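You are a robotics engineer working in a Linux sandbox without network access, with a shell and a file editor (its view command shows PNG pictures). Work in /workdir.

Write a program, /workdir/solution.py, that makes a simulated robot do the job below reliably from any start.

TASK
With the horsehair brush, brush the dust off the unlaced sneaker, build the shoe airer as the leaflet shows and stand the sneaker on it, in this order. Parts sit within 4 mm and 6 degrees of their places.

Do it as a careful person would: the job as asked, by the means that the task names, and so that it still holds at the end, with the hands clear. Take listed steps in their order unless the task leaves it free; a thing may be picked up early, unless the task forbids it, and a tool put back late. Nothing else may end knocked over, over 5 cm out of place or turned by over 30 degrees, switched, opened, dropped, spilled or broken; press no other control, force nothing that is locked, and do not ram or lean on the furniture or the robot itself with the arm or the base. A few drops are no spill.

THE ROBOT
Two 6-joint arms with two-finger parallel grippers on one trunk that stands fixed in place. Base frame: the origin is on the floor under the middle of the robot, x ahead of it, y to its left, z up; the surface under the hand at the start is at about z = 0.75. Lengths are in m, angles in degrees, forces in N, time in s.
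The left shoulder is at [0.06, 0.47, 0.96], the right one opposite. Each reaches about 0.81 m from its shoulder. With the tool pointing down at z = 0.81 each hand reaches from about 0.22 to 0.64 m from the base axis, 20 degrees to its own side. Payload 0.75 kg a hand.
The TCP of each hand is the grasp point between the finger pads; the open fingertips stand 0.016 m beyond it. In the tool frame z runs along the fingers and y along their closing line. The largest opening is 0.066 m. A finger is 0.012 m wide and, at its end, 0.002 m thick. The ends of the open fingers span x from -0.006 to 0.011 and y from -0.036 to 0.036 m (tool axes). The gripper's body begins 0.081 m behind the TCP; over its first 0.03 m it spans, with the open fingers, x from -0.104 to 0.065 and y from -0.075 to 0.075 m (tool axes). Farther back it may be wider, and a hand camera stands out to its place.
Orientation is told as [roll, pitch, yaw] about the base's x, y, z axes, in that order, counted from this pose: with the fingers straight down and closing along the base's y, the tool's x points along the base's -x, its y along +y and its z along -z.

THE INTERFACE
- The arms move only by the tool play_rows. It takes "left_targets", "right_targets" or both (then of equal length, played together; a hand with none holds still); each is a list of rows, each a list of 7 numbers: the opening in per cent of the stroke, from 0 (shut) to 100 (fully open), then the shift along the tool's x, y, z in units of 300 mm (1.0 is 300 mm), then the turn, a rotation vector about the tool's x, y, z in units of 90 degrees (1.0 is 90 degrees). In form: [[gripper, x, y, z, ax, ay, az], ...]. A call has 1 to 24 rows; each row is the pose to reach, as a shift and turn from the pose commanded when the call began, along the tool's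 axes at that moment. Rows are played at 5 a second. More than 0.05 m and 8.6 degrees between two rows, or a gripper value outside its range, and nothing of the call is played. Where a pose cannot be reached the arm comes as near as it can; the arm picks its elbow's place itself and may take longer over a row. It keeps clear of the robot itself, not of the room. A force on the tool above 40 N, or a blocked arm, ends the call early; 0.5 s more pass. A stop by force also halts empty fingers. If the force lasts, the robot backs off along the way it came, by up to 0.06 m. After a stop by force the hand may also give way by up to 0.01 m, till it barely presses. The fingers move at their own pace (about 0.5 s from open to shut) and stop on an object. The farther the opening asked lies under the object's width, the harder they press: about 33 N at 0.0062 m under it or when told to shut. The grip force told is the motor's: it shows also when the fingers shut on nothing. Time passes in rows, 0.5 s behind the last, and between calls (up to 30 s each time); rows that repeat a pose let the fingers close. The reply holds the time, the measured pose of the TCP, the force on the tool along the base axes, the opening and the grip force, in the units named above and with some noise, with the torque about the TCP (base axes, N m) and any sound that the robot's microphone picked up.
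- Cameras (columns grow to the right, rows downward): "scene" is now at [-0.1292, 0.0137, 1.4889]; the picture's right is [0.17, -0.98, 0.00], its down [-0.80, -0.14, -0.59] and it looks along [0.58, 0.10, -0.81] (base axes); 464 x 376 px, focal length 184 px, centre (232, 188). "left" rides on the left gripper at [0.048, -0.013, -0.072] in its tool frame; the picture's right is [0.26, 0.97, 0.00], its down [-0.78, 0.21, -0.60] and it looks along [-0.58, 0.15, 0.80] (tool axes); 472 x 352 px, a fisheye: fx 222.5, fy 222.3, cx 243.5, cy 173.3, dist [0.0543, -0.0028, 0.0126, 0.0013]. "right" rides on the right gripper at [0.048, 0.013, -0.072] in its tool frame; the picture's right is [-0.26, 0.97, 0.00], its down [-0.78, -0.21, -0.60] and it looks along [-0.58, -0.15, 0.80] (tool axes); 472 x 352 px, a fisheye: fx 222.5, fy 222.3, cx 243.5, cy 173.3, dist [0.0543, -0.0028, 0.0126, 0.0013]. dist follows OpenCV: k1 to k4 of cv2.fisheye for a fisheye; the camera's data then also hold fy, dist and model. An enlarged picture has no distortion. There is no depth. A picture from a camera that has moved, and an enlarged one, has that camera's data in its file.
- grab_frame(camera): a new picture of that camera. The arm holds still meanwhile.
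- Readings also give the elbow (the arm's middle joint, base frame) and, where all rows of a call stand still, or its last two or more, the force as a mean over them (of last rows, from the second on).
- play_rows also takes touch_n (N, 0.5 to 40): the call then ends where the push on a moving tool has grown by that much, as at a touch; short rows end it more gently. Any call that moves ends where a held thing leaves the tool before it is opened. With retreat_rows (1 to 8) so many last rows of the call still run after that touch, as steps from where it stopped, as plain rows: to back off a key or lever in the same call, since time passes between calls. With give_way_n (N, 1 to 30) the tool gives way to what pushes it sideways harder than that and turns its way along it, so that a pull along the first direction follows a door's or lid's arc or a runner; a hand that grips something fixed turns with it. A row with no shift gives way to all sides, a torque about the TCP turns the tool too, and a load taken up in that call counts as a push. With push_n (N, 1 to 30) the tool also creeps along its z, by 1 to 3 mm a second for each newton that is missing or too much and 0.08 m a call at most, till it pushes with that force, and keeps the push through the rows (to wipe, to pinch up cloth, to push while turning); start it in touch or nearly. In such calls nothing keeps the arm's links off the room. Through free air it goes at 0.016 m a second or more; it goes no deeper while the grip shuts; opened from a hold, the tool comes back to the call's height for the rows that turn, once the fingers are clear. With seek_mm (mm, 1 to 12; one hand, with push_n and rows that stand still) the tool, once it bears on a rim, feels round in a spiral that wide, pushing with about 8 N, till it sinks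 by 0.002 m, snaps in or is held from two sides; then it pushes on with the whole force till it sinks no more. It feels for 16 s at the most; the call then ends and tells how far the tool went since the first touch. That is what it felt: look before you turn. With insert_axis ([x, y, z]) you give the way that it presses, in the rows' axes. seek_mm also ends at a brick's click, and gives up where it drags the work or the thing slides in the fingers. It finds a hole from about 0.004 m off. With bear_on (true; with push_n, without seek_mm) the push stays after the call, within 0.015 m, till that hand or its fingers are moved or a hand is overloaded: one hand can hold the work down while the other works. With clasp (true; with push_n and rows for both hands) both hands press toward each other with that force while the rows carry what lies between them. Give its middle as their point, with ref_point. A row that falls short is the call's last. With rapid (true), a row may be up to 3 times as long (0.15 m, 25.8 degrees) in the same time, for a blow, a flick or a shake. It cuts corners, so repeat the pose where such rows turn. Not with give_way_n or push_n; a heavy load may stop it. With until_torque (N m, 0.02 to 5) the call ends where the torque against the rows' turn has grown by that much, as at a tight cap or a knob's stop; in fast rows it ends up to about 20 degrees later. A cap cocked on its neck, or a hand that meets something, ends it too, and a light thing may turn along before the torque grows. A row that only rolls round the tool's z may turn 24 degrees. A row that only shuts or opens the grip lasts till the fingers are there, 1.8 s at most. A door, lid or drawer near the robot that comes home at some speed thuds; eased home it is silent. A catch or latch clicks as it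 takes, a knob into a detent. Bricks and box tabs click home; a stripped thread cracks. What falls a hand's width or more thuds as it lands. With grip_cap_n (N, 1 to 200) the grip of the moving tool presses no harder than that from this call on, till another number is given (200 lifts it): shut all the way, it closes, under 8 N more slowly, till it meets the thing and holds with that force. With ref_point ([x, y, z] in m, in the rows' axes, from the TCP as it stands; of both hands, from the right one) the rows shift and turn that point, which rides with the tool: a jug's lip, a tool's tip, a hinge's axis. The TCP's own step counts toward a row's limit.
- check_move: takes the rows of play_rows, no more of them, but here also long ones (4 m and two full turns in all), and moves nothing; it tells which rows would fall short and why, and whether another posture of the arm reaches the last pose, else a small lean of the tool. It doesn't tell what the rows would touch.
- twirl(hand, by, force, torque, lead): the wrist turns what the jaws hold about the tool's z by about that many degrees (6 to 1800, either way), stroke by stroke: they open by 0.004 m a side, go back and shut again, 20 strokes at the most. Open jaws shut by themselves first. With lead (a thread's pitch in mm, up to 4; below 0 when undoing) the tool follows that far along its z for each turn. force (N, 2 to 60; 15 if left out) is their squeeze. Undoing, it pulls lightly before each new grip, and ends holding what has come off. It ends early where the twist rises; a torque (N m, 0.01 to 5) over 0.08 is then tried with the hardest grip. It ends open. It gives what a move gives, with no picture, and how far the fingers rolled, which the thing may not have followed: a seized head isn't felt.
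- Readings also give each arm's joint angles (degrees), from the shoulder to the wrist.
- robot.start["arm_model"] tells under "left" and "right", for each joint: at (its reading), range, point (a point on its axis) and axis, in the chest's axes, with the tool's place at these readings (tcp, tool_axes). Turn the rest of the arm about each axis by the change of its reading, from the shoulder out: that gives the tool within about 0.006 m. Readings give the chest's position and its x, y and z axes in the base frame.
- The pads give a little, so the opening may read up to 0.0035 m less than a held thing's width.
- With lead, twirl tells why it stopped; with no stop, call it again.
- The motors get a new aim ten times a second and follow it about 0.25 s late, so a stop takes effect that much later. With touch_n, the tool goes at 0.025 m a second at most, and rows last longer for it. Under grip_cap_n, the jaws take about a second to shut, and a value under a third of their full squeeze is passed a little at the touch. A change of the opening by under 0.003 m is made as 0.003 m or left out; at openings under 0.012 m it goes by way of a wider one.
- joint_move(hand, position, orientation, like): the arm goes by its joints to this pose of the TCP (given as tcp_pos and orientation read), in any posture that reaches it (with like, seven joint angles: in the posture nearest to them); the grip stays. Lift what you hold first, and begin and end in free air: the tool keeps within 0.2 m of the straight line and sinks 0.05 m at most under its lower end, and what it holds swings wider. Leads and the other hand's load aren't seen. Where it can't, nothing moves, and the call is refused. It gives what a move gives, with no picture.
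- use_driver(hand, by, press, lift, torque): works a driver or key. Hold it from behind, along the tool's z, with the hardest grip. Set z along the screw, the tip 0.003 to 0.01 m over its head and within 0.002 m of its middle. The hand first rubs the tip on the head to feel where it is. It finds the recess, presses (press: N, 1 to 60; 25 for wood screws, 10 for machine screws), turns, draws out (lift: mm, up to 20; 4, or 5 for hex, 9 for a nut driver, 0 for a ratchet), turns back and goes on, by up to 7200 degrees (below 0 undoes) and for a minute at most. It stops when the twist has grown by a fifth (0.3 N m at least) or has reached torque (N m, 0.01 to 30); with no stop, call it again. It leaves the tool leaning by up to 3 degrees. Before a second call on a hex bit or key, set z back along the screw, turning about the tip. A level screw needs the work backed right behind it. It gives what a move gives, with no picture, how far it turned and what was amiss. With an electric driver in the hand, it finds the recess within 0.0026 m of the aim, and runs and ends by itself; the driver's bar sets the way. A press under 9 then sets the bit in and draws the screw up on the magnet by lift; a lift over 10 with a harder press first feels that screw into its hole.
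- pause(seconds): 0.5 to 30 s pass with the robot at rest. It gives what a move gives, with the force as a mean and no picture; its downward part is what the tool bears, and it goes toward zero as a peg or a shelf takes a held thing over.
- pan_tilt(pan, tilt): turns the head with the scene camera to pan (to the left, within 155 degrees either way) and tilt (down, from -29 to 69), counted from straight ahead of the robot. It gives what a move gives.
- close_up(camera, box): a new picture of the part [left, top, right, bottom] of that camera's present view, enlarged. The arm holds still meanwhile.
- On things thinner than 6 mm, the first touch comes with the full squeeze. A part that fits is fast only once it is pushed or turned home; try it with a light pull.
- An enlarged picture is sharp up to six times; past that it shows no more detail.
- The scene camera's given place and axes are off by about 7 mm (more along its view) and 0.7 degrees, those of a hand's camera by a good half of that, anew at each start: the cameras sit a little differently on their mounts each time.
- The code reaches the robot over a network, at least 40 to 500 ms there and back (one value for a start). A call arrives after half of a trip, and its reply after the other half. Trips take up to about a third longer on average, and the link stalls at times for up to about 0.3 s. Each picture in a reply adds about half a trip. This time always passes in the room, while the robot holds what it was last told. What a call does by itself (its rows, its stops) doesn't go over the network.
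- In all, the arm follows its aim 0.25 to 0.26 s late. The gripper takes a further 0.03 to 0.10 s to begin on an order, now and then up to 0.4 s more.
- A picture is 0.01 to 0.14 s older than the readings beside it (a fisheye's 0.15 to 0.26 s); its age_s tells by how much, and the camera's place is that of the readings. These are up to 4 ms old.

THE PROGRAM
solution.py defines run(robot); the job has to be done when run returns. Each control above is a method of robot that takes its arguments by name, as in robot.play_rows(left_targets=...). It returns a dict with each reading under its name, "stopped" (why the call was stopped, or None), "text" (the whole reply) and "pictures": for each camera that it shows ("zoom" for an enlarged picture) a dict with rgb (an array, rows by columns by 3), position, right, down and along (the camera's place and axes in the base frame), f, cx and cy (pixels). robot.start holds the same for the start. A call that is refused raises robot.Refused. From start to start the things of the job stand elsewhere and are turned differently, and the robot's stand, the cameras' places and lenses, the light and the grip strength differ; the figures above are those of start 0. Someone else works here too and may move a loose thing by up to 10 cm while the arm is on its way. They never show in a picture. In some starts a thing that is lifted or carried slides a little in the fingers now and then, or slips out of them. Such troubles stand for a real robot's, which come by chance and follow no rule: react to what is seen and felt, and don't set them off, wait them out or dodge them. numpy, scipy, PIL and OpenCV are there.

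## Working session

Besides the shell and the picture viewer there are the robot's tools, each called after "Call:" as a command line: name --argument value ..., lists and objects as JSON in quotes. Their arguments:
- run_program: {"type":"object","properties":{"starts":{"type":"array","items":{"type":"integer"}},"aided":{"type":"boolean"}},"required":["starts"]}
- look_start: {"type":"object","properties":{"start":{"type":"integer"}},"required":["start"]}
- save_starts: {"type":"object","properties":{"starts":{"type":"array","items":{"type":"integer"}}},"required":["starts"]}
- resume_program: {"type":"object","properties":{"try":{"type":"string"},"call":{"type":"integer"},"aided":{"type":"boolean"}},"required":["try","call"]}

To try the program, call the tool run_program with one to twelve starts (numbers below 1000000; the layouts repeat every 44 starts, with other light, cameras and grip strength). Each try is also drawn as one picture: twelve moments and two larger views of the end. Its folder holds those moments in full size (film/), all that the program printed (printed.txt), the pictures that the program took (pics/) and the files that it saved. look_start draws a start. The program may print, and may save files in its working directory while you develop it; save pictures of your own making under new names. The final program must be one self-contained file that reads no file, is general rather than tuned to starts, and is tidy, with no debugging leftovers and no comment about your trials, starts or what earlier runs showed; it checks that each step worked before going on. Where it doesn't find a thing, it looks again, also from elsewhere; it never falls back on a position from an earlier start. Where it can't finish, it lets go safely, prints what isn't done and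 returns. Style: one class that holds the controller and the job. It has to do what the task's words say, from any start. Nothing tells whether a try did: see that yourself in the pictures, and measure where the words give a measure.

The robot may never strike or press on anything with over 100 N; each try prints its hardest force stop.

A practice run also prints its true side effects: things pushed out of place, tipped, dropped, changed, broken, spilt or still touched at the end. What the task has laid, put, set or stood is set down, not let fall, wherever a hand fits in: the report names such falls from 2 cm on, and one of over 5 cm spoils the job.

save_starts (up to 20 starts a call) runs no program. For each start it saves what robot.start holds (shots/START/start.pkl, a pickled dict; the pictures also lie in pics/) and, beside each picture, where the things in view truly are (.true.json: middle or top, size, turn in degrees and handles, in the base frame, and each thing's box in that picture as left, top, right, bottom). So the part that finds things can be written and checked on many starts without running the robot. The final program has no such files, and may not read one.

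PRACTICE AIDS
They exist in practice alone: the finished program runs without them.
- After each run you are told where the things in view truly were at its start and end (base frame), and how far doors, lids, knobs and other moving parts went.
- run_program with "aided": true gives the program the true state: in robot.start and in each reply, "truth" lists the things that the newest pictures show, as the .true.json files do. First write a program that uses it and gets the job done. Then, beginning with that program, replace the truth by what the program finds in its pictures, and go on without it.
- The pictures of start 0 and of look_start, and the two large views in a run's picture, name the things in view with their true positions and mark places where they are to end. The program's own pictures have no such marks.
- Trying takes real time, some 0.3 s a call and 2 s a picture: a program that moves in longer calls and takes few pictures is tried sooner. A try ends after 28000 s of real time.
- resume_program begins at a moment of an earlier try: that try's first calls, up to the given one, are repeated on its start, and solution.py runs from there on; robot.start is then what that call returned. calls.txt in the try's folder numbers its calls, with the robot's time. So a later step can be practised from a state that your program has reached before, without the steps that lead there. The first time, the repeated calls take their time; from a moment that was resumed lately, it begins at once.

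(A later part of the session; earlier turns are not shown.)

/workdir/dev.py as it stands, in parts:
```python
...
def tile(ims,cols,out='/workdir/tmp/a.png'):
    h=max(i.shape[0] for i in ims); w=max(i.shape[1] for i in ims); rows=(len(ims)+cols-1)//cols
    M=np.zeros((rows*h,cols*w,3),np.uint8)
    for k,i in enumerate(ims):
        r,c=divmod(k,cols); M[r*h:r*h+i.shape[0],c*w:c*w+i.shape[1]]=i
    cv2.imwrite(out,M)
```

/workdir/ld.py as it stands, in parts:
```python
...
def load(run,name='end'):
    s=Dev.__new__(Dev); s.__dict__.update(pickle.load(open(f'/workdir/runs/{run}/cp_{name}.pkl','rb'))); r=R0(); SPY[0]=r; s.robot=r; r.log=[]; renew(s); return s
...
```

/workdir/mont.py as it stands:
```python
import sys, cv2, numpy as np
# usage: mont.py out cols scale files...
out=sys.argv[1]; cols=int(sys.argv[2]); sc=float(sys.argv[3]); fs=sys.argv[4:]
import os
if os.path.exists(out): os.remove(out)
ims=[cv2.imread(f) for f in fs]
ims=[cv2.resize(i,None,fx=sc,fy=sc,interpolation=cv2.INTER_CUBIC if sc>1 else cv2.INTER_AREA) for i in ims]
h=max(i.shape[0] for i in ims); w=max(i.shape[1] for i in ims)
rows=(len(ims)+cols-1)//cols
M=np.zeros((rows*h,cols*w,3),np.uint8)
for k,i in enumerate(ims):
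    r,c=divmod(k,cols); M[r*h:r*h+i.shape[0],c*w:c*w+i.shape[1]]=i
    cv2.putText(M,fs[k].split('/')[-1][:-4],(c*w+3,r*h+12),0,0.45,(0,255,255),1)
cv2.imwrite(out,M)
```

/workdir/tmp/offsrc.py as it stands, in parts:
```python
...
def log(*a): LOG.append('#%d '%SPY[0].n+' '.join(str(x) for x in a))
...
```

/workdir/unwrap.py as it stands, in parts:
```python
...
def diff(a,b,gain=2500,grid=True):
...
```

```bash
cd /workdir; cat tmp/mall.txt | cut -c1-420; for r in 138 142 136 147; do echo == $r; G='PICK|PUT|RELEASED|TROUBLE|FIND|STOP|CLEAN|BAD|photo' W=190 ./ev 027_start$r 22; done
```

```text
0 brush:R3/lean8 sneak:L3 >190,220 sneak:L3 >190,220 [224s] >193,-97 [22s] side:L1 >58,0 side:L1 >-58,0 heel :R20/lean-30 >0,-66 heel :L1 >0,110 slat:L9/lean-10 >0,66 slat:L7/lean-20 >0,22 slat:R9/lean20 >0,-22 slat:R1 >0,-66 slat:R3/lean-10 >0,-110 [311s] sneak:L5 >0,-34 [32s] cpu 40 pics 131
1 brush:R2/lean8 FAIL quick_brush: no hand can take the sneaker where it is to go carry < bring < brush_sneaker cpu 5 pics 4
2 brush:R3/lean8 sneak:L3 >190,220 sneak:L3 >190,220 [253s] >178,-87 [21s] side:L1 >58,0 side:L1 >-58,0 heel :R17/lean-24 >0,-66 heel :L1 >0,110 slat:L11/lean-10 >0,66 slat:R10 >0,22 slat:R4 >0,-22 slat:R2 >0,-66 slat:R3/lean-10 >0,-110 [305s] sneak:L5 >0,-34 [32s] cpu 94 pics 131
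4 brush:R3/lean8 sneak:L3 >190,220 sneak:L3 >220,220 [227s] >181,-108 [23s] side:L1 >58,0 side:L1 >-58,0 heel :R17/lean-24 >0,-66 heel :L1 >0,110 slat:L11/lean-10 >0,66 slat:L7/lean-20 >0,22 slat:R4 >0,-22 slat:R2 >0,-66 slat:R3/lean-10 >0,-110 [308s] sneak:L5 >0,-34 [32s] cpu 108 pics 131
5 brush:R1 FAIL quick_brush: no hand can take the sneaker where it is to go carry < bring < brush_sneaker cpu 5 pics 4
7 brush:R1/lean8 sneak:L7/lean-15 >190,220 sneak:L3 >190,220 [224s] >186,-97 [21s] side:L2 >58,0 side:L1 >-58,0 heel :R17/lean-24 >0,22 heel :L1 >0,110 slat:R11/lean10 >0,66 slat:R2 >0,22 slat:R2 >0,-22 slat:R2 >0,-66 slat:R3/lean-10 >0,-110 [301s] sneak:L5 >0,-34 [33s] cpu 134 pics 131
8 brush:R0 sneak:L3 >190,220 sneak:L3 >220,220 [222s] >181,-104 [22s] side:L1 >58,0 side:L1 >-58,0 heel :R17/lean-24 >0,22 heel :L1 >0,110 slat:R12 >0,-22 slat:L6 >0,66 slat:R3 >0,22 slat:R2 >0,-22 slat:R2 >0,-66 slat:R3/lean-10 >0,-110 [331s] sneak:L5 >0,-34 [32s] cpu 88 pics 140
9 brush:R2/lean8 FAIL quick_brush: no hand can take the sneaker where it is to go carry < bring < brush_sneaker cpu 4 pics 4
10 brush:R1 sneak:L14/lean-20 >190,220 sneak:L3 >220,220 [226s] >161,-119 [22s] side:L1 >58,0 side:L1 >-58,0 heel :R17/lean-24 >0,22 heel :L1 >0,110 slat:R12 >0,-22 slat:L6 >0,66 slat:R3 >0,22 slat:R2 >0,-22 slat:R2 >0,-66 slat:R3/lean-10 >0,-110 [331s] sneak:L5 >0,-34 [32s] cpu 101 pics 140
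11 brush:L8 >0,-60 brush:R1 sneak:L3 >190,220 sneak:L4 >190,220 [277s] >0,-60 brush:L2 >170,-130 [56s] side:L1 >58,0 side:L1 >-58,0 heel :R18/lean-24 >0,-110 heel :L1 >0,110 slat:L7 >0,66 slat:L2 >0,22 slat:L2/lean-10 >0,-22 slat:L4/lean-10 >0,-66 slat:R5/lean-10 >0,-110 [307s] sneak:L5 >0,-34 [31s] cpu 107 pics 149
13 brush:R3/lean8 sneak:L3 FAIL quick_brush: a pose is out of the right hand's reach go < rub < clean < clean < brush_sneaker cpu 8 pics 9
14 brush:R4/lean16 sneak:L3 >190,220 sneak:L3 >190,220 [227s] >167,-109 [22s] side:L1 >58,0 side:L1 >-58,0 heel :R17/lean-24 >0,-66 heel :L1 >0,110 slat:L11/lean-10 >0,66 slat:R10 >0,-66 slat:L1 >0,22 slat:R5 >0,-22 slat:R2 >0,-66 slat:R3/lean-10 >0,-110 [335s] sneak:L5 >0,-34 [32s] cpu 122 pics 140
15 brush:R2/lean8 sneak:L3 >190,220 sneak:L3 >190,220 [224s] >195,-113 [23s] side:L1 >58,0 side:L1 >-58,0 heel :R17/lean-24 >0,-22 heel :L1 >0,110 slat:L10/lean-10 >0,66 slat:R7 >0,22 slat:R3 >0,-22 slat:R2 >0,-66 slat:R3/lean-10 >0,-110 [306s] sneak:L5 >0,-34 [31s] cpu 113 pics 131
16 brush:R7/lean22 sneak:L3 >190,220 sneak:L3 >190,220 [242s] >169,-72 [23s] side:L1 >58,0 side:L1 >-58,0 heel :R17/lean-24 >0,-66 heel :L1 >0,110 slat:L11/lean-10 >0,66 slat:L9/lean-20 >0,22 slat:R4 >0,-22 slat:R3 >0,-66 slat:R2/lean-10 >0,-110 [306s] sneak:L5 >0,-34 [32s] cpu 120 pics 131
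18 brush:R2/lean-8 sneak:L3 >190,220 sneak:L3 >190,220 [243s] >180,-131 [23s] side:L1 >58,0 side:L1 >-58,0 heel :R17/lean-24 >0,-22 heel :L1 >0,110 slat:L9/lean-10 >0,66 slat:R7 >0,22 slat:R3 >0,-22 slat:R2 >0,-66 slat:R3/lean-10 >0,-110 [306s] sneak:L5 >0,-34 [32s] cpu 39 pics 131
== 138
#36 PICK brush right cost 0.7 grasp [-16 0 39 0 0 180] lean 0 t=94
#46 PICK sneaker left cost 3.0 grasp [-68 37 82 1 -20 4] lean 0 t=116
#57 m sneaker BAD 138/330 s0.36 (341 63 860.9 y-143.1) TRUE(36 29 923 y-144 t2) err(-1.8 1.7 0.4) tool[0 0 0 0 0 0] [0 0 0 0 0 0] 0.7s
#57 m sneaker BAD 143/331 s0.38 (341 63 860.9 y-143.1) TRUE(36 29 923 y-144 t2) err(-1.8 1.7 0.4) tool[0 0 0 0 0 0] [0 0 0 0 0 0] 0.9s
#80 CLEAN 0 gain 0.028 [28 0] t=214
#96 CLEAN 1 gain 0.020 [20 -1] t=280
#124 CLEAN 2 gain 0.032 [19 10 3] t=387
#140 CLEAN 3 gain 0.018 [17 1] t=444
#158 CLEAN 4 gain 0.013 [13 0] t=505
#182 CLEAN 5 gain 0.035 [7 11 16 2] t=587
#183 m brush BAD 35/66 s0.22 (269 -273 889.8 y179.5) TRUE(-35 -307 908 y180 t19) err(-4.2 0.8 2.6) tool[0 0 0 0 0 0] [0 0 0 0 0 0] 0.3s
#204 CLEAN 6 gain 0.022 [8 16 -2] t=664
#205 m brush BAD 43/72 s0.74 (278 -274 886.1 y179.6) TRUE(-34 -309 906 y179 t22) err(-0.2 1.3 0.2) tool[0 0 0 0 0 0] [0 0 0 0 0 0] 0.3s
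#218 CLEAN 7 gain 0.017 [14 2] t=713
#222 m sneaker BAD 31/124 s0.17 (332 -5 820.6 y-1.9) TRUE(34 -31 876 y-1 t17) err(5.5 -2.4 5.1) tool[0 0 0 0 0 0] [0 0 0 0 0 0] 0.6s
#231 m sneaker BAD 126/320 s0.35 (340 64 856.0 y-143.1) TRUE(36 29 915 y-143 t0) err(-1.8 1.4 3.5) tool[0 0 0 0 0 0] [0 0 0 0 0 0] 0.4s
#231 m sneaker BAD 116/317 s0.30 (340 64 856.0 y-143.1) TRUE(36 29 915 y-143 t0) err(-1.8 1.4 3.5) tool[0 0 0 0 0 0] [0 0 0 0 0 0] 0.6s
#231 TROUBLE ('no hand can take the sneaker where it is to go') carry<brush_sneaker t=738
#231 PUT sneaker left (242 102 -5.9 y-73.4)
#247 RELEASED sneaker off [1 10 0 0 0 2.7] misplaced [3.5 16.2 0] TRUE(250 106 814 y-71 t0) err(1.5 -1.2 -1.4) t=768
#247 PUT brush right (-0 -60 4.0 y90.0)
#250 m brush BAD 154/200 810/864 s0.48 (308 -25 802.3 y90.6) TRUE(0 -59 822 y91 t3) err(1.0 0.7 1.1) tool[0 0 0 0 0 0] [0 0 0 0 0 0] foot[0 0 0 0 0 0] 0.7s
#250 m brush BAD 154/200 807/864 s0.40 (308 -25 802.3 y90.6) TRUE(0 -59 822 y91 t3) err(1.0 0.7 1.1) tool[0 0 0 0 0 0] [0 0 0 0 0 0] foot[0 0 0 0 0 0] 1.2s
#260 RELEASED brush off [0.3 -0.7 0 0 0 -1.1] misplaced [0.7 1.7 0] TRUE(1 -60 781 y89 t0) err(-0.5 0.3 -0.2) t=791
#272 PICK brush right cost 0.2 grasp [4 0 39 0 0 0] lean 0 t=791
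#281 PICK sneaker left cost 3.2 grasp [-76 -37 79 -31 1 173] lean 0 t=816
#292 m sneaker BAD 118/279 s0.40 (342 -7 834.8 y-143.2) TRUE(46 -22 898 y-143 t14) err(-2.6 -4.3 -3.0) tool[0 0 0 0 0 0] [0 0 0 0 0 0] 0.5s
#292 m sneaker BAD 118/279 s0.40 (342 -7 834.8 y-143.2) TRUE(46 -22 898 y-143 t14) err(-2.6 -4.3 -3.0) tool[0 0 0 0 0 0] [0 0 0 0 0 0] 0.7s
#298 m sneaker BAD 138/343 s0.39 (341 65 815.0 y175.9) TRUE(35 52 879 y176 t16) err(0.2 -4.8 -3.5) tool[0 0 0 0 0 0] [0 0 0 0 0 0] 0.4s
#302 m sneaker BAD 91/203 s0.14 (266 64 879.0 y32.4) TRUE(-32 30 936 y33 t15) err(4.5 4.3 3.8) tool[0 0 0 0 0 0] [0 0 0 0 0 0] 0.5s
#303 TROUBLE ('the brush does not reach a part of the sneaker') station<clean<clean<clean<brush_sneaker t=869
#303 PUT sneaker left (190 220 -6.0 y90.0)
#313 RELEASED sneaker off [-0.5 -4.9 0 0 0 -0.4] misplaced [0.9 5.8 0] TRUE(193 217 814 y89 t0) err(1.9 0.5 -1.5) t=908
#313 PUT brush right (0 0 4.0 y70.0)
#316 m brush BAD 123/180 988/1081 s0.46 (309 36 792.8 y70.2) TRUE(0 3 815 y71 t0) err(1.5 -0.6 -1.4) tool[0 0 0 0 0 0] [0 0 0 0 0 0] foot[0 0 0 0 0 0] 0.7s
#326 RELEASED brush off [0.5 -0.4 0 0 0 0.1] misplaced [0.5 0.4 0] TRUE(1 0 781 y70 t0) err(-0.5 0.3 -0.2) t=930
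#338 PICK brush right cost 0.1 grasp [4 0 39 0 0 0] lean 0 t=930
#347 PICK sneaker left cost 7.6 grasp [-73 -37 80 -15 0 175] lean 0 t=954
#349 m sneaker BAD 27/338 s0.09 (503 253 750.0 y89.4) TRUE(256 171 814 y86 t0) err(-61.1 46.4 -1.5) tool[0 0 0 0 0 0] sneaker[0 0 0 0 0 0] 0.4s
#349 TROUBLE ('the sneaker is not where it was') watch<pick<pick<carry<bring<brush_sneaker t=960
== 142
#36 PICK brush right cost 0.4 grasp [4 0 39 0 0 0] lean 0 t=93
#46 PICK sneaker left cost 14.2 grasp [-65 38 81 0 -10 4] lean -20 t=115
#53 TROUBLE ('the sneaker is not in the fingers') check_load<pick<pick<carry<bring<brush_sneaker t=134
#55 PUT brush right (0 0 4.0 y70.0)
#68 RELEASED brush off [-0.1 1.5 0 0 0 0.2] misplaced [0.2 1.7 0] TRUE(-1 0 781 y-110 t0) err(-0.5 0.4 -0.2) t=164
#79 PICK brush right cost 0.1 grasp [4 0 39 0 0 0] lean 0 t=164
#87 FIND sneaker
#108 TROUBLE ('the sneaker was not found') find<find<refresh<bring<brush_sneaker t=271
#108 PUT brush right (-1 -0 4.1 y69.7)
#121 RELEASED brush off [1 -0.7 0 0 0 0] misplaced [1 0.7 0] TRUE(1 0 781 y-110 t0) err(-0.8 0.6 -0.1) t=292
#132 PICK brush right cost 0.2 grasp [1 0 40 0 -10 0] lean 0 t=292
#140 FIND sneaker
#161 TROUBLE ('the sneaker was not found') find<find<refresh<bring<brush_sneaker t=383
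== 136
#36 PICK brush right cost 3.0 grasp [-22 0 41 31 0 177] lean 8 t=97
#46 PICK sneaker left cost 3.4 grasp [-68 37 82 1 -20 4] lean 0 t=122
#58 m sneaker BAD 119/312 s0.43 (342 112 832.6 y-142.7) TRUE(56 38 899 y-143 t14) err(-6.1 -2.3 -6.1) tool[0 0 0 0 0 0] [0 0 0 0 0 0] 0.7s
#58 m sneaker BAD 120/306 s0.48 (342 112 832.6 y-142.7) TRUE(56 38 899 y-143 t14) err(-6.1 -2.3 -6.1) tool[0 0 0 0 0 0] [0 0 0 0 0 0] 1.0s
#81 CLEAN 0 gain 0.036 [36 0] t=238
#82 m brush BAD 25/46 s0.72 (252 -227 897.2 y179.5) TRUE(-49 -309 914 y180 t14) err(-0.3 0.3 2.8) tool[0 0 0 0 0 0] [0 0 0 0 0 0] 0.2s
#97 CLEAN 1 gain 0.024 [23 1] t=302
#119 CLEAN 2 gain 0.037 [33 4] t=399
#137 CLEAN 3 gain 0.032 [31 2] t=468
#162 CLEAN 4 gain 0.013 [6 5 2] t=571
#176 CLEAN 5 gain 0.035 [32 3] t=617
#192 CLEAN 6 gain 0.022 [23 -1] t=673
#196 m sneaker BAD 146/349 s0.42 (338 39 829.9 y-127.6) TRUE(47 -31 889 y-128 t16) err(-1.6 -1.6 0.7) tool[0 0 0 0 0 0] [0 0 0 0 0 0] 0.3s
#211 m sneaker BAD 143/356 s0.40 (335 41 832.7 y-129.0) TRUE(48 -30 888 y-128 t16) err(-4.6 -1.1 4.3) tool[0 0 0 0 0 0] [0 0 0 0 0 0] 0.4s
#211 CLEAN 7 gain 0.009 [2 19 -12] t=744
#224 TROUBLE ('no hand can take the sneaker where it is to go') carry<brush_sneaker t=771
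#224 PUT sneaker left (260 136 -6.0 y58.8)
#235 RELEASED sneaker off [-1.7 -2.2 0 0 0 -0.1] misplaced [1.7 2.4 0] TRUE(257 131 814 y58 t0) err(3.4 -0.7 -1.5) t=798
#235 PUT brush right (0 -60 4.0 y-90.0)
#238 m brush BAD 107/183 866/986 s0.50 (310 23 806.7 y-90.3) TRUE(1 -59 828 y-89 t3) err(-0.0 0.5 -0.5) tool[0 0 0 0 0 0] [0 0 0 0 0 0] foot[0 0 0 0 0 0] 0.6s
#241 m brush BAD 115/188 914/1078 s0.43 (310 23 772.0 y-90.1) TRUE(0 -60 796 y-92 t3) err(1.4 1.4 -3.2) tool[0 0 0 0 0 0] [0 0 0 0 0 0] foot[0 0 0 0 0 0] 0.8s
#241 m brush BAD 124/187 918/1075 s0.46 (310 23 772.0 y-90.1) TRUE(0 -60 796 y-92 t3) err(1.4 1.4 -3.2) tool[0 0 0 0 0 0] [0 0 0 0 0 0] foot[0 0 0 0 0 0] 1.1s
#242 TROUBLE in recover ("a pose is out of the right hand's reach") go<let_go<recover
#242 PUT brush right (0 -60 4.0 y90.0)
#256 RELEASED brush off [1.5 -2.5 0 0 0 -0.5] misplaced [1.7 3 0] TRUE(3 -58 781 y90 t0) err(-0.8 -0.5 -0.2) t=839
#268 PICK brush right cost 0.4 grasp [4 0 39 0 0 0] lean 0 t=839
#272 m brush BAD 43/91 s0.55 (312 23 760.0 y87.5) TRUE(3 -58 781 y90 t0) err(0.7 -0.5 -0.2) tool[0 0 0 0 0 0] brush[0 0 0 0 0 0] 0.3s
#272 TROUBLE ('the brush is not where it was') watch<pick<pick<carry<bring<brush_sneaker t=857
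#285 PICK brush right cost 0.6 grasp [1 0 40 0 -10 0] lean 0 t=863
#294 PICK sneaker left cost 13.8 grasp [-76 37 79 31 1 -173] lean 0 t=890
#302 PUT sneaker left (190 220 -6.0 y90.1)
#312 RELEASED sneaker off [-1.6 1.8 0 0 0 0.1] misplaced [1.7 2.1 0] TRUE(186 215 814 y90 t0) err(3.0 0.8 -1.5) t=927
#312 PICK sneaker left cost 2.7 grasp [-76 -37 79 -31 1 173] lean 0 t=927
#320 m sneaker BAD 87/338 s0.28 (494 300 770.5 y89.5) TRUE(178 212 843 y95 t10) err(7.9 4.4 -10.0) tool[0 0 0 0 0 0] [0 0 0 0 0 0] 0.4s
#320 TROUBLE ('the brush does not reach a part of the sneaker') station<clean<brush_sneaker t=943
== 147
#36 PICK brush right cost 2.5 grasp [22 0 41 0 -20 0] lean -8 t=102
#46 PICK sneaker left cost 2.8 grasp [-76 -37 79 -31 1 173] lean 0 t=128
#57 m sneaker BAD 109/256 s0.53 (340 112 830.5 y-158.6) TRUE(42 46 895 y-159 t16) err(2.7 -4.4 -4.3) tool[0 0 0 0 0 0] [0 0 0 0 0 0] 0.5s
#57 m sneaker BAD 111/258 s0.55 (340 112 830.5 y-158.6) TRUE(42 46 895 y-159 t16) err(2.7 -4.4 -4.3) tool[0 0 0 0 0 0] [0 0 0 0 0 0] 0.8s
#60 m sneaker BAD 121/284 s0.34 (338 112 801.8 y-161.2) TRUE(33 32 865 y-158 t3) err(-1.3 -2.0 -0.7) tool[0 0 0 0 0 0] [0 0 0 0 0 0] 0.8s
#67 m sneaker BAD 91/198 s0.19 (266 43 881.5 y32.7) TRUE(-33 -39 943 y33 t13) err(5.4 3.4 -0.7) tool[0 0 0 0 0 0] [0 0 0 0 0 0] 0.9s
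#71 TROUBLE ('no free way for the right hand') travel<rub<clean<clean<clean<brush_sneaker t=231
#71 PUT sneaker left (190 220 -6.0 y90.0)
#81 RELEASED sneaker off [-1.4 2 0 0 0 -0.4] misplaced [1.7 2.9 0] TRUE(186 216 814 y89 t0) err(3.7 -0.7 -1.5) t=254
#81 PUT brush right (0 0 4.0 y90.0)
#87 m brush BAD 104/161 959/1081 s0.56 (308 80 769.0 y89.8) TRUE(0 -1 791 y-90 t4) err(0.3 -0.8 -1.2) tool[0 0 0 0 0 0] [0 0 0 0 0 0] foot[0 0 0 0 0 0] 0.6s
#94 RELEASED brush off [1.1 -2.3 0 0 0 -0.9] misplaced [1.4 3.1 0] TRUE(3 2 781 y-91 t0) err(-0.7 -1.0 -0.2) t=281
#106 PICK brush right cost 0.8 grasp [-11 0 40 0 -10 0] lean 0 t=281
#116 PICK sneaker left cost 3.6 grasp [-68 37 82 1 -20 4] lean 0 t=314
#128 m sneaker BAD 118/279 s0.51 (339 114 830.4 y-142.9) TRUE(50 34 893 y-143 t14) err(-2.2 2.9 -2.5) tool[0 0 0 0 0 0] [0 0 0 0 0 0] 0.3s
#128 m sneaker BAD 120/277 s0.53 (339 114 830.4 y-142.9) TRUE(50 34 893 y-143 t14) err(-2.2 2.9 -2.5) tool[0 0 0 0 0 0] [0 0 0 0 0 0] 0.6s
#151 CLEAN 0 gain 0.030 [30 0] t=425
#167 CLEAN 1 gain 0.020 [21 -1] t=491
#168 m brush BAD 27/87 s0.41 (288 -227 885.1 y-0.6) TRUE(-43 -309 907 y1 t103) err(26.2 0.2 -1.3) tool[0 0 0 0 0 0] [0 0 0 0 0 0] 0.2s
#168 m brush BAD 33/83 s0.33 (288 -227 885.1 y-0.6) TRUE(-43 -309 907 y1 t103) err(26.2 0.2 -1.3) tool[0 0 0 0 0 0] [0 0 0 0 0 0] 0.4s
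#168 m brush BAD 27/87 s0.41 (288 -227 885.1 y-0.6) TRUE(-43 -309 907 y1 t103) err(26.2 0.2 -1.3) tool[0 0 0 0 0 0] [0 0 0 0 0 0] 0.2s
#168 TROUBLE ('the brush has shifted in the fingers') watch_load<watch_load<clean<clean<clean<brush_sneaker t=491
#168 PUT sneaker left (220 220 -6.0 y-75.0)
#178 RELEASED sneaker off [2.6 -1.3 0 0 0 0.4] misplaced [3 2.2 0] TRUE(218 219 814 y-75 t0) err(3.6 -2.4 -1.5) t=515
#178 PUT brush right (-0 -60 4.0 y90.0)
#181 m brush BAD 41/205 878/962 s0.38 (307 23 798.8 y89.7) TRUE(-1 -87 816 y102 t94) err(-0.3 28.7 3.6) tool[0 0 0 0 0 0] [0 0 0 0 0 0] foot[0 0 0 0 0 0] 1.4s
#181 m brush BAD 44/195 887/977 s0.28 (307 23 798.8 y89.7) TRUE(-1 -87 816 y102 t94) err(-0.3 28.7 3.6) tool[0 0 0 0 0 0] [0 0 0 0 0 0] foot[0 0 0 0 0 0] 2.1s
#181 m brush BAD 41/205 878/962 s0.38 (307 23 798.8 y89.7) TRUE(-1 -87 816 y102 t94) err(-0.3 28.7 3.6) tool[0 0 0 0 0 0] [0 0 0 0 0 0] foot[0 0 0 0 0 0] 1.0s
#187 m brush BAD 27/140 s0.06 (307 22 760.0 y89.4) TRUE(-13 -185 792 y-66 t0) err(12.4 125.0 -11.2) brush[0 0 0 0 0 0] 0.6s
#187 m brush BAD 38/140 s0.25 (307 22 760.0 y89.4) TRUE(-13 -185 792 y-66 t0) err(12.4 125.0 -11.2) brush[0 0 0 0 0 0] 0.8s
#187 m brush BAD 27/140 s0.06 (307 22 760.0 y89.4) TRUE(-13 -185 792 y-66 t0) err(12.4 125.0 -11.2) brush[0 0 0 0 0 0] 0.4s
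#187 FIND brush
#188 RELEASED brush off [-127.4 4.1 -4 0 0 24.1] misplaced [140 27.5 4] TRUE(-13 -185 792 y-66 t0) err(7.0 -2.3 -15.2) t=541
#200 PICK brush right cost 2.6 grasp [-8 0 39 0 0 0] lean 8 t=541
#203 m brush BAD 1/83 s0.04 (302 -106 756.0 y113.6) TRUE(-13 -185 792 y-66 t0) err(6.9 -2.5 -15.2) tool[0 0 0 0 0 0] brush[0 0 0 0 0 0] 0.4s
#203 TROUBLE ('the brush is not where it was') watch<pick<pick<carry<bring<brush_sneaker t=570
```

```bash
cd /workdir && G=. W=220 ./ev 027_start142 44 58; sed -n 48,58p runs/027_start142/calls.txt | cut -c1-200; ls runs/027_start142/m00[45]*
```

```text
#44 picked w=39.2
#46 m sneaker OK 224/353 s0.56 (565 202 750.0 y111.4) TRUE(242 172 814 y111 t0) err(1.7 1.2 -1.5) sneaker[-0.4 -0.1 0 0 0 0.1] 0.3s
#46 PICK sneaker left cost 14.2 grasp [-65 38 81 0 -10 4] lean -20 t=115
#49 m sneaker OK 211/311 s0.63 (565 202 750.0 y111.4) TRUE(242 172 814 y111 t0) err(1.6 1.1 -1.5) tool[-0.3 -0.2 -0.6 -0.1 -0.1 -0.3] sneaker[-0.1 -0.2 0 -0.1 0 0] 0.3s
#51 m sneaker OK 164/220 s0.66 (566 201 750.1 y111.1) TRUE(242 172 814 y111 t0) err(1.9 1.1 -1.4) tool[-0.3 0.8 -0.3 -0.1 0 -0.1] sneaker[0.2 -0.3 0 -0.2 0 -0.2] 0.3s
#53 TROUBLE ('the sneaker is not in the fingers') check_load<pick<pick<carry<bring<brush_sneaker t=134
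#53 CHECKPOINT t1
#53 RECOVER
#55 PUT brush right (0 0 4.0 y70.0)
#58 m brush OK 121/170 879/1075 s0.88 (325 29 804.9 y70.2) TRUE(2 2 826 y-110 t1) err(0.5 0.3 -0.3) tool[-1.3 -0.3 -0.8 -0.2 -0.1 0] [-1 0 -1.2 -0.1 0.3 -0.3] foot[0 0 0 0 0 0] 1.0s
#58 off place [3.1 -1.8 44.9 -0.6 -0.2 0.4] F [0 2 2]
48 127.0 s play_rows
49 127.2 s close_up
50 129.6 s play_rows
51 129.8 s close_up
52 132.7 s play_rows
53 134.0 s play_rows
54 139.8 s play_rows
55 141.3 s play_rows
56 145.5 s play_rows
57 145.7 s grab_frame
58 146.0 s close_up
runs/027_start142/m0041_9.jpg
runs/027_start142/m0046_10.jpg
runs/027_start142/m0049_11.jpg
runs/027_start142/m0051_12.jpg
runs/027_start142/m0058_13.jpg
```

View /workdir/runs/027_start142/film.png

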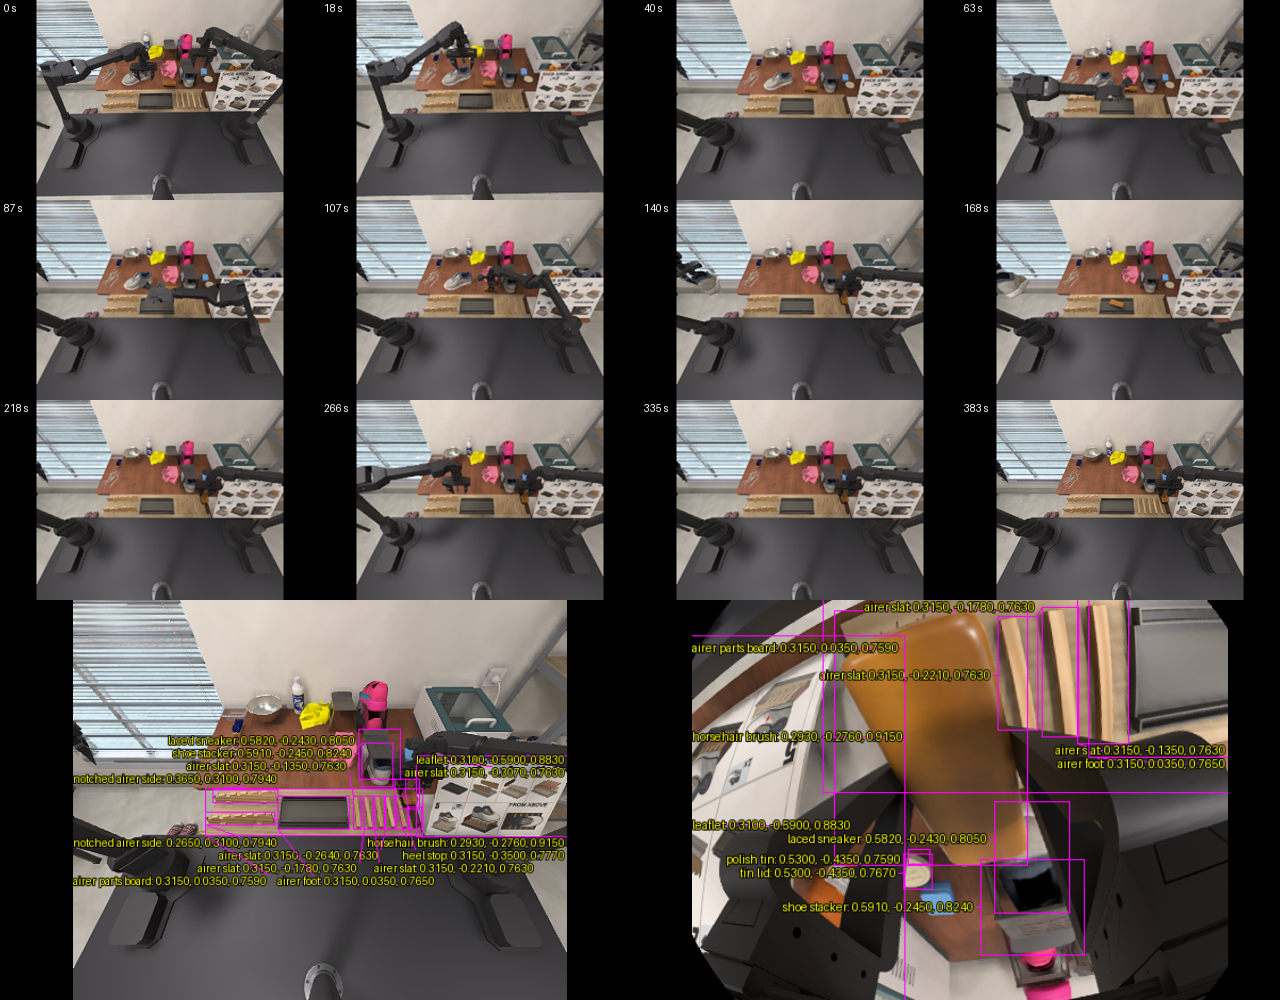

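```bash
cd /workdir && cat > tmp/w.py <<'E'
import pickle,sys,numpy as np
run,arm,a,b=sys.argv[1],sys.argv[2],int(sys.argv[3]),int(sys.argv[4]); step=int(sys.argv[5]) if len(sys.argv)>5 else 1
L=pickle.load(open(f'/workdir/runs/{run}/log.pkl','rb'))
print(*['#%d:%.1f'%(i,r[arm+'_gripper_width']*1000) for i,(n,kw,r) in enumerate(L) if a<=i<=b and arm+'_gripper_width' in r and i%step==0])
E
./py tmp/w.py 027_start142 left 50 60; for r in 138 136 147; do ./py tmp/w.py 027_start$r left 53 230 12;  ./py tmp/w.py 027_start$r right 44 230 12; done; for r in 138 136 147; do G='picked' ./ev 027_start$r | tr '\n' ' '; echo; done;  G='m brush' W=200 ./ev 027_start147 100 170;  G='m brush' W=200 ./ev 027_start138 50 230; G='m brush' W=200 ./ev 027_start136 50 230
```

```text
#50:34.0 #52:34.0 #53:17.0 #54:10.5 #55:10.5 #56:10.5 #59:10.5
#72:8.6 #120:8.6 #132:8.6 #156:8.6 #168:8.6 #180:9.2 #216:8.9
#72:38.9 #120:38.9 #132:38.9 #156:38.9 #168:38.9 #180:38.9 #216:38.9
#60:7.4 #72:7.4 #84:7.4 #96:7.4 #108:7.4 #132:7.0 #144:7.0 #156:7.0 #168:7.0 #204:7.0 #216:7.0 #228:7.0
#60:39.4 #72:39.0 #84:39.0 #96:39.0 #108:39.0 #132:39.0 #144:39.0 #156:39.0 #168:39.0 #204:39.0 #216:39.0 #228:39.0
#72:7.2 #132:7.8 #144:7.8 #156:7.8
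#72:39.7 #132:38.9 #144:38.9 #156:38.9
#44 picked w=38.9 #53 picked w=8.6 #279 picked w=38.9 #288 picked w=7.9 #345 picked w=38.9 
#44 picked w=39.4 #53 picked w=7.4 #292 picked w=39.0 #302 picked w=7.4 #319 picked w=7.0 
#44 picked w=40.3 #53 picked w=9.3 #114 picked w=38.9 #123 picked w=7.8 
#104 m brush OK 117/139 s0.70 (310 83 760.0 y88.5) TRUE(3 2 781 y-91 t0) err(-0.9 -0.9 -0.2) brush[-0.2 0.1 0 0 0 -0.1] 0.3s
#106 m brush OK 119/139 s0.73 (310 83 760.0 y88.4) TRUE(3 2 781 y-91 t0) err(-0.9 -1.0 -0.2) brush[0 -0.1 0 0 0 0] 0.3s
#108 m brush OK 74/79 s0.86 (311 84 760.0 y88.4) TRUE(3 2 781 y-91 t0) err(-0.2 0.1 -0.2) tool[0 1.1 0.1 0 0 0] brush[0.7 1.1 0 -0.1 0 0] 0.4s
#110 m brush OK 79/114 s0.57 (311 84 760.0 y88.8) TRUE(3 2 781 y-91 t0) err(-0.2 0.1 -0.2) tool[0.2 0.6 0.2 -0.1 -0.1 0] brush[0 0 0 0 0 0.4] 0.4s
#138 m brush OK 56/85 s0.62 (286 -232 885.5 y-0.9) TRUE(-15 -315 907 y180 t10) err(-3.5 0.7 -1.0) tool[-0.4 -0.6 0.7 -0.2 -0.3 0.1] [-1.2 -0.1 -0.8 0.2 -0.3 0.2] 0.3s
#152 m brush OK 54/89 s0.60 (289 -225 884.8 y-0.4) TRUE(-13 -307 906 y-180 t9) err(-3.0 0.2 -0.6) tool[-0.3 0 0.2 -0.2 -0.3 0.1] [0.2 0 -0.2 0 -1.4 -0.3] 0.3s
#168 m brush BAD 27/87 s0.41 (288 -227 885.1 y-0.6) TRUE(-43 -309 907 y1 t103) err(26.2 0.2 -1.3) tool[0 0 0 0 0 0] [0 0 0 0 0 0] 0.2s
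#168 m brush BAD 33/83 s0.33 (288 -227 885.1 y-0.6) TRUE(-43 -309 907 y1 t103) err(26.2 0.2 -1.3) tool[0 0 0 0 0 0] [0 0 0 0 0 0] 0.4s
#168 m brush BAD 27/87 s0.41 (288 -227 885.1 y-0.6) TRUE(-43 -309 907 y1 t103) err(26.2 0.2 -1.3) tool[0 0 0 0 0 0] [0 0 0 0 0 0] 0.2s
#67 m brush OK 46/54 s0.90 (270 -280 882.2 y179.0) TRUE(-36 -314 904 y179 t0) err(-1.8 0.6 -1.0) tool[1 0.2 0.4 -0.3 -0.4 0.1] [0.4 0 -1.2 0 -0.7 0.1] 0.2s
#81 m brush OK 58/66 s0.98 (271 -272 890.1 y179.8) TRUE(-35 -306 912 y-180 t2) err(-2.1 0.7 -1.1) tool[-0.5 0.1 -0.9 0 -0.3 0.2] [0.2 0 -0.6 0.1 -0.5 0] 0.4s
#97 m brush OK 55/64 s0.90 (275 -271 889.7 y179.9) TRUE(-31 -306 911 y-180 t2) err(-1.9 0.9 -0.5) tool[0 0.3 -1.3 -0.1 -0.3 0.2] [0.1 0.1 -0.3 0.1 -0.4 0.1] 0.2s
#125 m brush OK 51/66 s0.52 (273 -273 888.3 y179.3) TRUE(-34 -307 909 y180 t2) err(-0.4 0.8 0.1) tool[0.4 0.2 -0.7 -0.1 -0.1 0.2] [0.2 0.1 -0.1 0 -0.2 0.3] 0.2s
#141 m brush OK 56/65 s0.79 (269 -272 889.4 y179.1) TRUE(-37 -306 910 y180 t3) err(-2.1 0.6 0.2) tool[0 0.2 -0.1 -0.1 0 0] [0.8 0 0 0 -0.3 0] 0.2s
#159 m brush OK 53/63 s0.79 (271 -274 887.7 y179.2) TRUE(-36 -309 909 y180 t3) err(-1.5 1.2 -0.6) tool[-0.3 0.3 -0.6 -0.1 -0.1 0] [0.2 0 0 0 -0.5 0] 0.3s
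#183 m brush BAD 35/66 s0.22 (269 -273 889.8 y179.5) TRUE(-35 -307 908 y180 t19) err(-4.2 0.8 2.6) tool[0 0 0 0 0 0] [0 0 0 0 0 0] 0.3s
#183 m brush OK 49/71 s0.86 (277 -272 887.1 y179.9) TRUE(-35 -307 908 y180 t19) err(-0.8 1.3 -0.8) tool[-0.1 0.2 -0.6 -0.1 -0.2 0.1] [1 0.3 -0.1 -0.1 -12.4 -0.4] 0.5s
#205 m brush BAD 43/72 s0.74 (278 -274 886.1 y179.6) TRUE(-34 -309 906 y179 t22) err(-0.2 1.3 0.2) tool[0 0 0 0 0 0] [0 0 0 0 0 0] 0.3s
#205 m brush OK 57/72 s0.83 (281 -275 886.5 y179.0) TRUE(-34 -309 906 y179 t22) err(-0.4 1.0 -0.4) tool[0.4 0 -0.5 -0.1 -0.1 0.1] [3.6 -0.2 -1.2 0.4 -7.7 0.7] 0.5s
#68 m brush OK 36/43 s0.82 (248 -232 887.3 y179.6) TRUE(-53 -314 907 y-180 t19) err(-0.8 0.8 -0.1) tool[-2.1 1 -0.6 -0.3 0 0] [-0.1 -0.1 0.3 0 -1 -0.1] 0.2s
#82 m brush BAD 25/46 s0.72 (252 -227 897.2 y179.5) TRUE(-49 -309 914 y180 t14) err(-0.3 0.3 2.8) tool[0 0 0 0 0 0] [0 0 0 0 0 0] 0.2s
#82 m brush OK 42/52 s0.92 (251 -227 892.3 y179.2) TRUE(-49 -309 914 y180 t14) err(-3.5 0.9 -1.4) tool[-1.6 0.6 -1.8 0.2 -0.2 0] [3 0.1 -0.2 0.7 -5.5 0] 0.2s
#98 m brush OK 44/54 s0.92 (251 -226 890.4 y179.3) TRUE(-49 -308 912 y-180 t12) err(-3.9 0.6 -1.2) tool[-1.2 0.5 -0.7 0.1 -0.2 0.1] [0.5 0 0.1 0 -2 0] 0.2s
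#120 m brush OK 46/53 s0.95 (253 -227 891.9 y179.6) TRUE(-47 -309 914 y-180 t12) err(-3.8 0.4 -1.8) tool[-0.4 0.2 -0.8 0.1 0 0.2] [0.4 0 0.1 0.1 0.6 0.1] 0.2s
#138 m brush OK 44/52 s0.83 (252 -229 891.5 y179.1) TRUE(-48 -311 914 y180 t13) err(-4.2 0.7 -2.2) tool[-0.2 0.1 -1 0.1 0 0] [0.2 0 0 0.1 0.5 0] 0.3s
#163 m brush OK 39/53 s0.88 (256 -228 890.8 y179.6) TRUE(-46 -310 912 y-180 t8) err(-3.4 0.8 -0.7) tool[0.4 0.8 0.1 -0.1 0.1 0.3] [0.4 0 0.6 0 -4 -0.1] 0.4s
#177 m brush OK 40/55 s0.85 (255 -227 887.1 y179.0) TRUE(-49 -310 908 y-180 t3) err(-1.6 1.6 -0.2) tool[0.1 0.5 0.4 -0.1 0 0.3] [-0.2 0.1 0.3 0.2 -3.2 0.4] 0.5s
#193 m brush OK 40/56 s0.77 (257 -228 887.6 y179.2) TRUE(-46 -310 908 y-180 t2) err(-3.3 0.6 0.4) tool[0 0.2 1.4 -0.2 0 0.2] [0.8 0 0.1 0.1 -1.4 0.1] 0.2s
```

```bash
cd /workdir && cat > tmp/c.py <<'E'
import pickle,sys,numpy as np
np.set_printoptions(precision=1,suppress=True,linewidth=200)
run,a,b=sys.argv[1],int(sys.argv[2]),int(sys.argv[3])
L=pickle.load(open(f'/workdir/runs/{run}/log.pkl','rb'))
for i,(n,kw,r) in enumerate(L):
    if a<=i<=b:
        T={t['name']:t for t in r.get('truth') or []}
        if n=='play_rows':
            h=list(kw)[0][:-8]; print(i,h[0],len(kw[h+'_targets']),'t%.0f'%r['clock'],(np.array(r[h+'_tcp_pos'])*1000).round(),np.round(r[h+'_orientation']),'F',np.round(r[h+'_force']),'w%.1f %.1f'%(r['left_gripper_width']*1e3,r['right_gripper_width']*1e3),r.get('sound') or '', 'g%.0f'%r[h+'_finger_force'])
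        else: print(i,n,*[(k[:9],np.round(np.array(T[k]['centre'])*1000),T[k]['yaw'],T[k]['tilt']) for k in ('horsehair brush','unlaced sneaker') if k in T])
print([k for k in r.keys()])
E
./py tmp/c.py 027_start147 151 168; python3 mont.py tmp/a.png 3 0.5 runs/027_start147/m0152* runs/027_start147/m015[3-9]* runs/027_start147/m016[0-7]* runs/027_start147/m0168_*
```

```text
151 close_up ('horsehair', array([ 303., -222.,  907.]), -180.0, 9) ('unlaced s', array([360.,  53., 885.]), -1.0, 16)
152 grab_frame ('horsehair', array([ 302., -222.,  906.]), -180.0, 9) ('unlaced s', array([360.,  53., 885.]), -1.0, 16)
153 l 12 t434 [346. 123. 893.] [ -9. -13. -39.] F [ 0. -0.  0.] w7.8 38.9  g33
154 l 1 t435 [346. 123. 892.] [ -9. -13. -40.] F [-2.  2. -4.] w7.8 38.9  g33
155 close_up ('horsehair', array([ 302., -223.,  905.]), -180.0, 10) ('unlaced s', array([360.,  50., 876.]), -52.0, 16)
156 r 17 t441 [166.  61. 913.] [-41.  -8.  91.] F [-2.  0.  2.] w7.8 38.9  g33
157 r 24 t447 [229.  36. 909.] [-40.  -8.  91.] F [-0.  9. -4.] w7.8 38.9  g33
158 r 24 t453 [229.  36. 898.] [-40.  -7.  91.] F [-2.  4. -0.] w7.8 38.9  g33
159 r 22 t458 [168.  59. 904.] [-40.  -7.  90.] F [ 0. 12. -3.] w7.8 38.9  g34
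160 r 18 t463 [ 290. -219.  929.] [ 3. -0. -3.] F [ 5.  6. -1.] w7.8 38.9  g32
161 close_up ('horsehair', array([ 299., -224.,  900.]), -180.0, 20) ('unlaced s', array([362.,  50., 878.]), -52.0, 15)
162 r 17 t469 [169.  57. 908.] [-41.  -7.  91.] F [-0. -1.  2.] w7.8 38.9  g33
163 r 24 t475 [228.  40. 905.] [-40.  -8.  92.] F [-3.  9. -4.] w7.8 38.9  g32
164 r 24 t481 [235.  36. 896.] [-40.  -7.  91.] F [-2.  7.  0.] w7.8 38.9  g33
165 r 22 t486 [171.  60. 905.] [-41.  -8.  91.] F [ 0. 11. -3.] w7.8 38.9  g33
166 r 18 t491 [ 290. -219.  927.] [ 3.  0. -3.] F [ 5.  6. -1.] w7.8 38.9  g33
167 close_up ('horsehair', array([ 272., -224.,  907.]), 1.0, 103) ('unlaced s', array([361.,  50., 877.]), -52.0, 15)
168 grab_frame ('horsehair', array([ 272., -224.,  907.]), 1.0, 103) ('unlaced s', array([361.,  50., 877.]), -52.0, 15)
['stopped', 'text', 'taken', 'truth', 'pictures']
```

View /workdir/tmp/a.png

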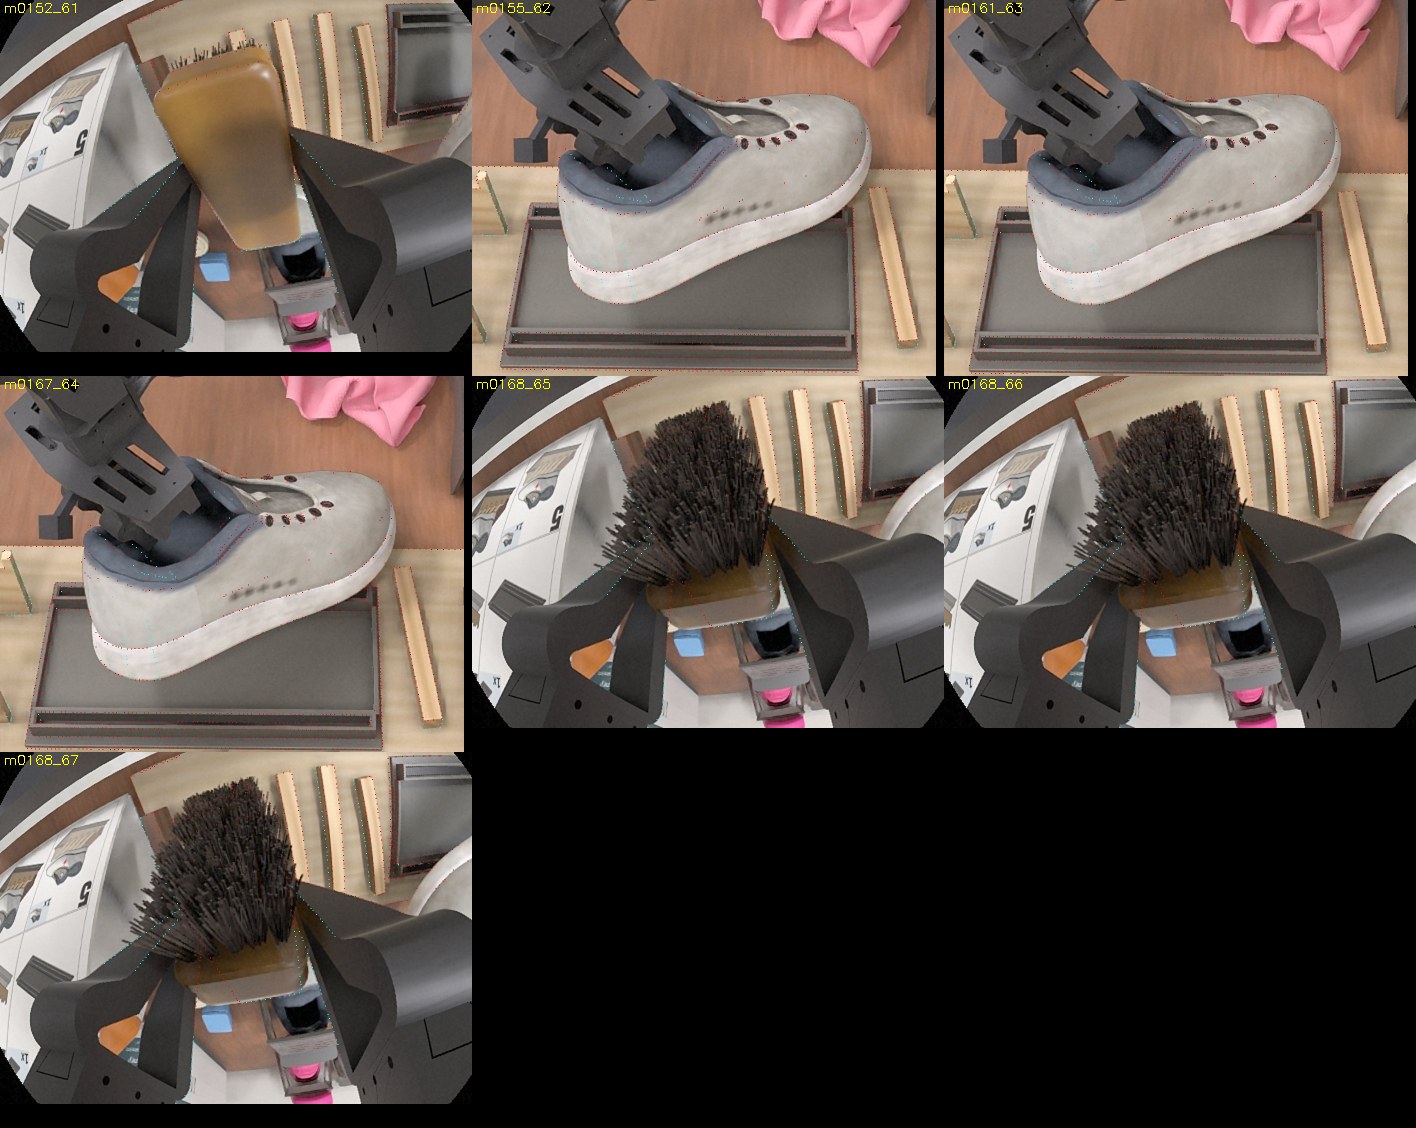

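```bash
cd /workdir && cat > tmp/ba.py <<'E'
import sys; sys.argv=sys.argv
from unwrap import *
def pairs(run):
    PH=pickle.load(open(f'/workdir/runs/{run}/ph.pkl','rb')); D={p['tag']:p for p in PH}
    return [(D[t],D[('after',3-t[1],t[2])]) for t in D if t[0]=='before' and ('after',3-t[1],t[2]) in D]
r=[diff(a,b) for run in sys.argv[1:] for a,b in pairs(run)]
tile([x[0] for x in r],4)
E
grep -n "def tile" -A6 dev.py; ./py tmp/ba.py 027_start138 027_start136
```

```text
17:def tile(ims,cols,out='/workdir/tmp/a.png'):
18-    h=max(i.shape[0] for i in ims); w=max(i.shape[1] for i in ims); rows=(len(ims)+cols-1)//cols
19-    M=np.zeros((rows*h,cols*w,3),np.uint8)
20-    for k,i in enumerate(ims):
21-        r,c=divmod(k,cols); M[r*h:r*h+i.shape[0],c*w:c*w+i.shape[1]]=i
22-    cv2.imwrite(out,M)
```

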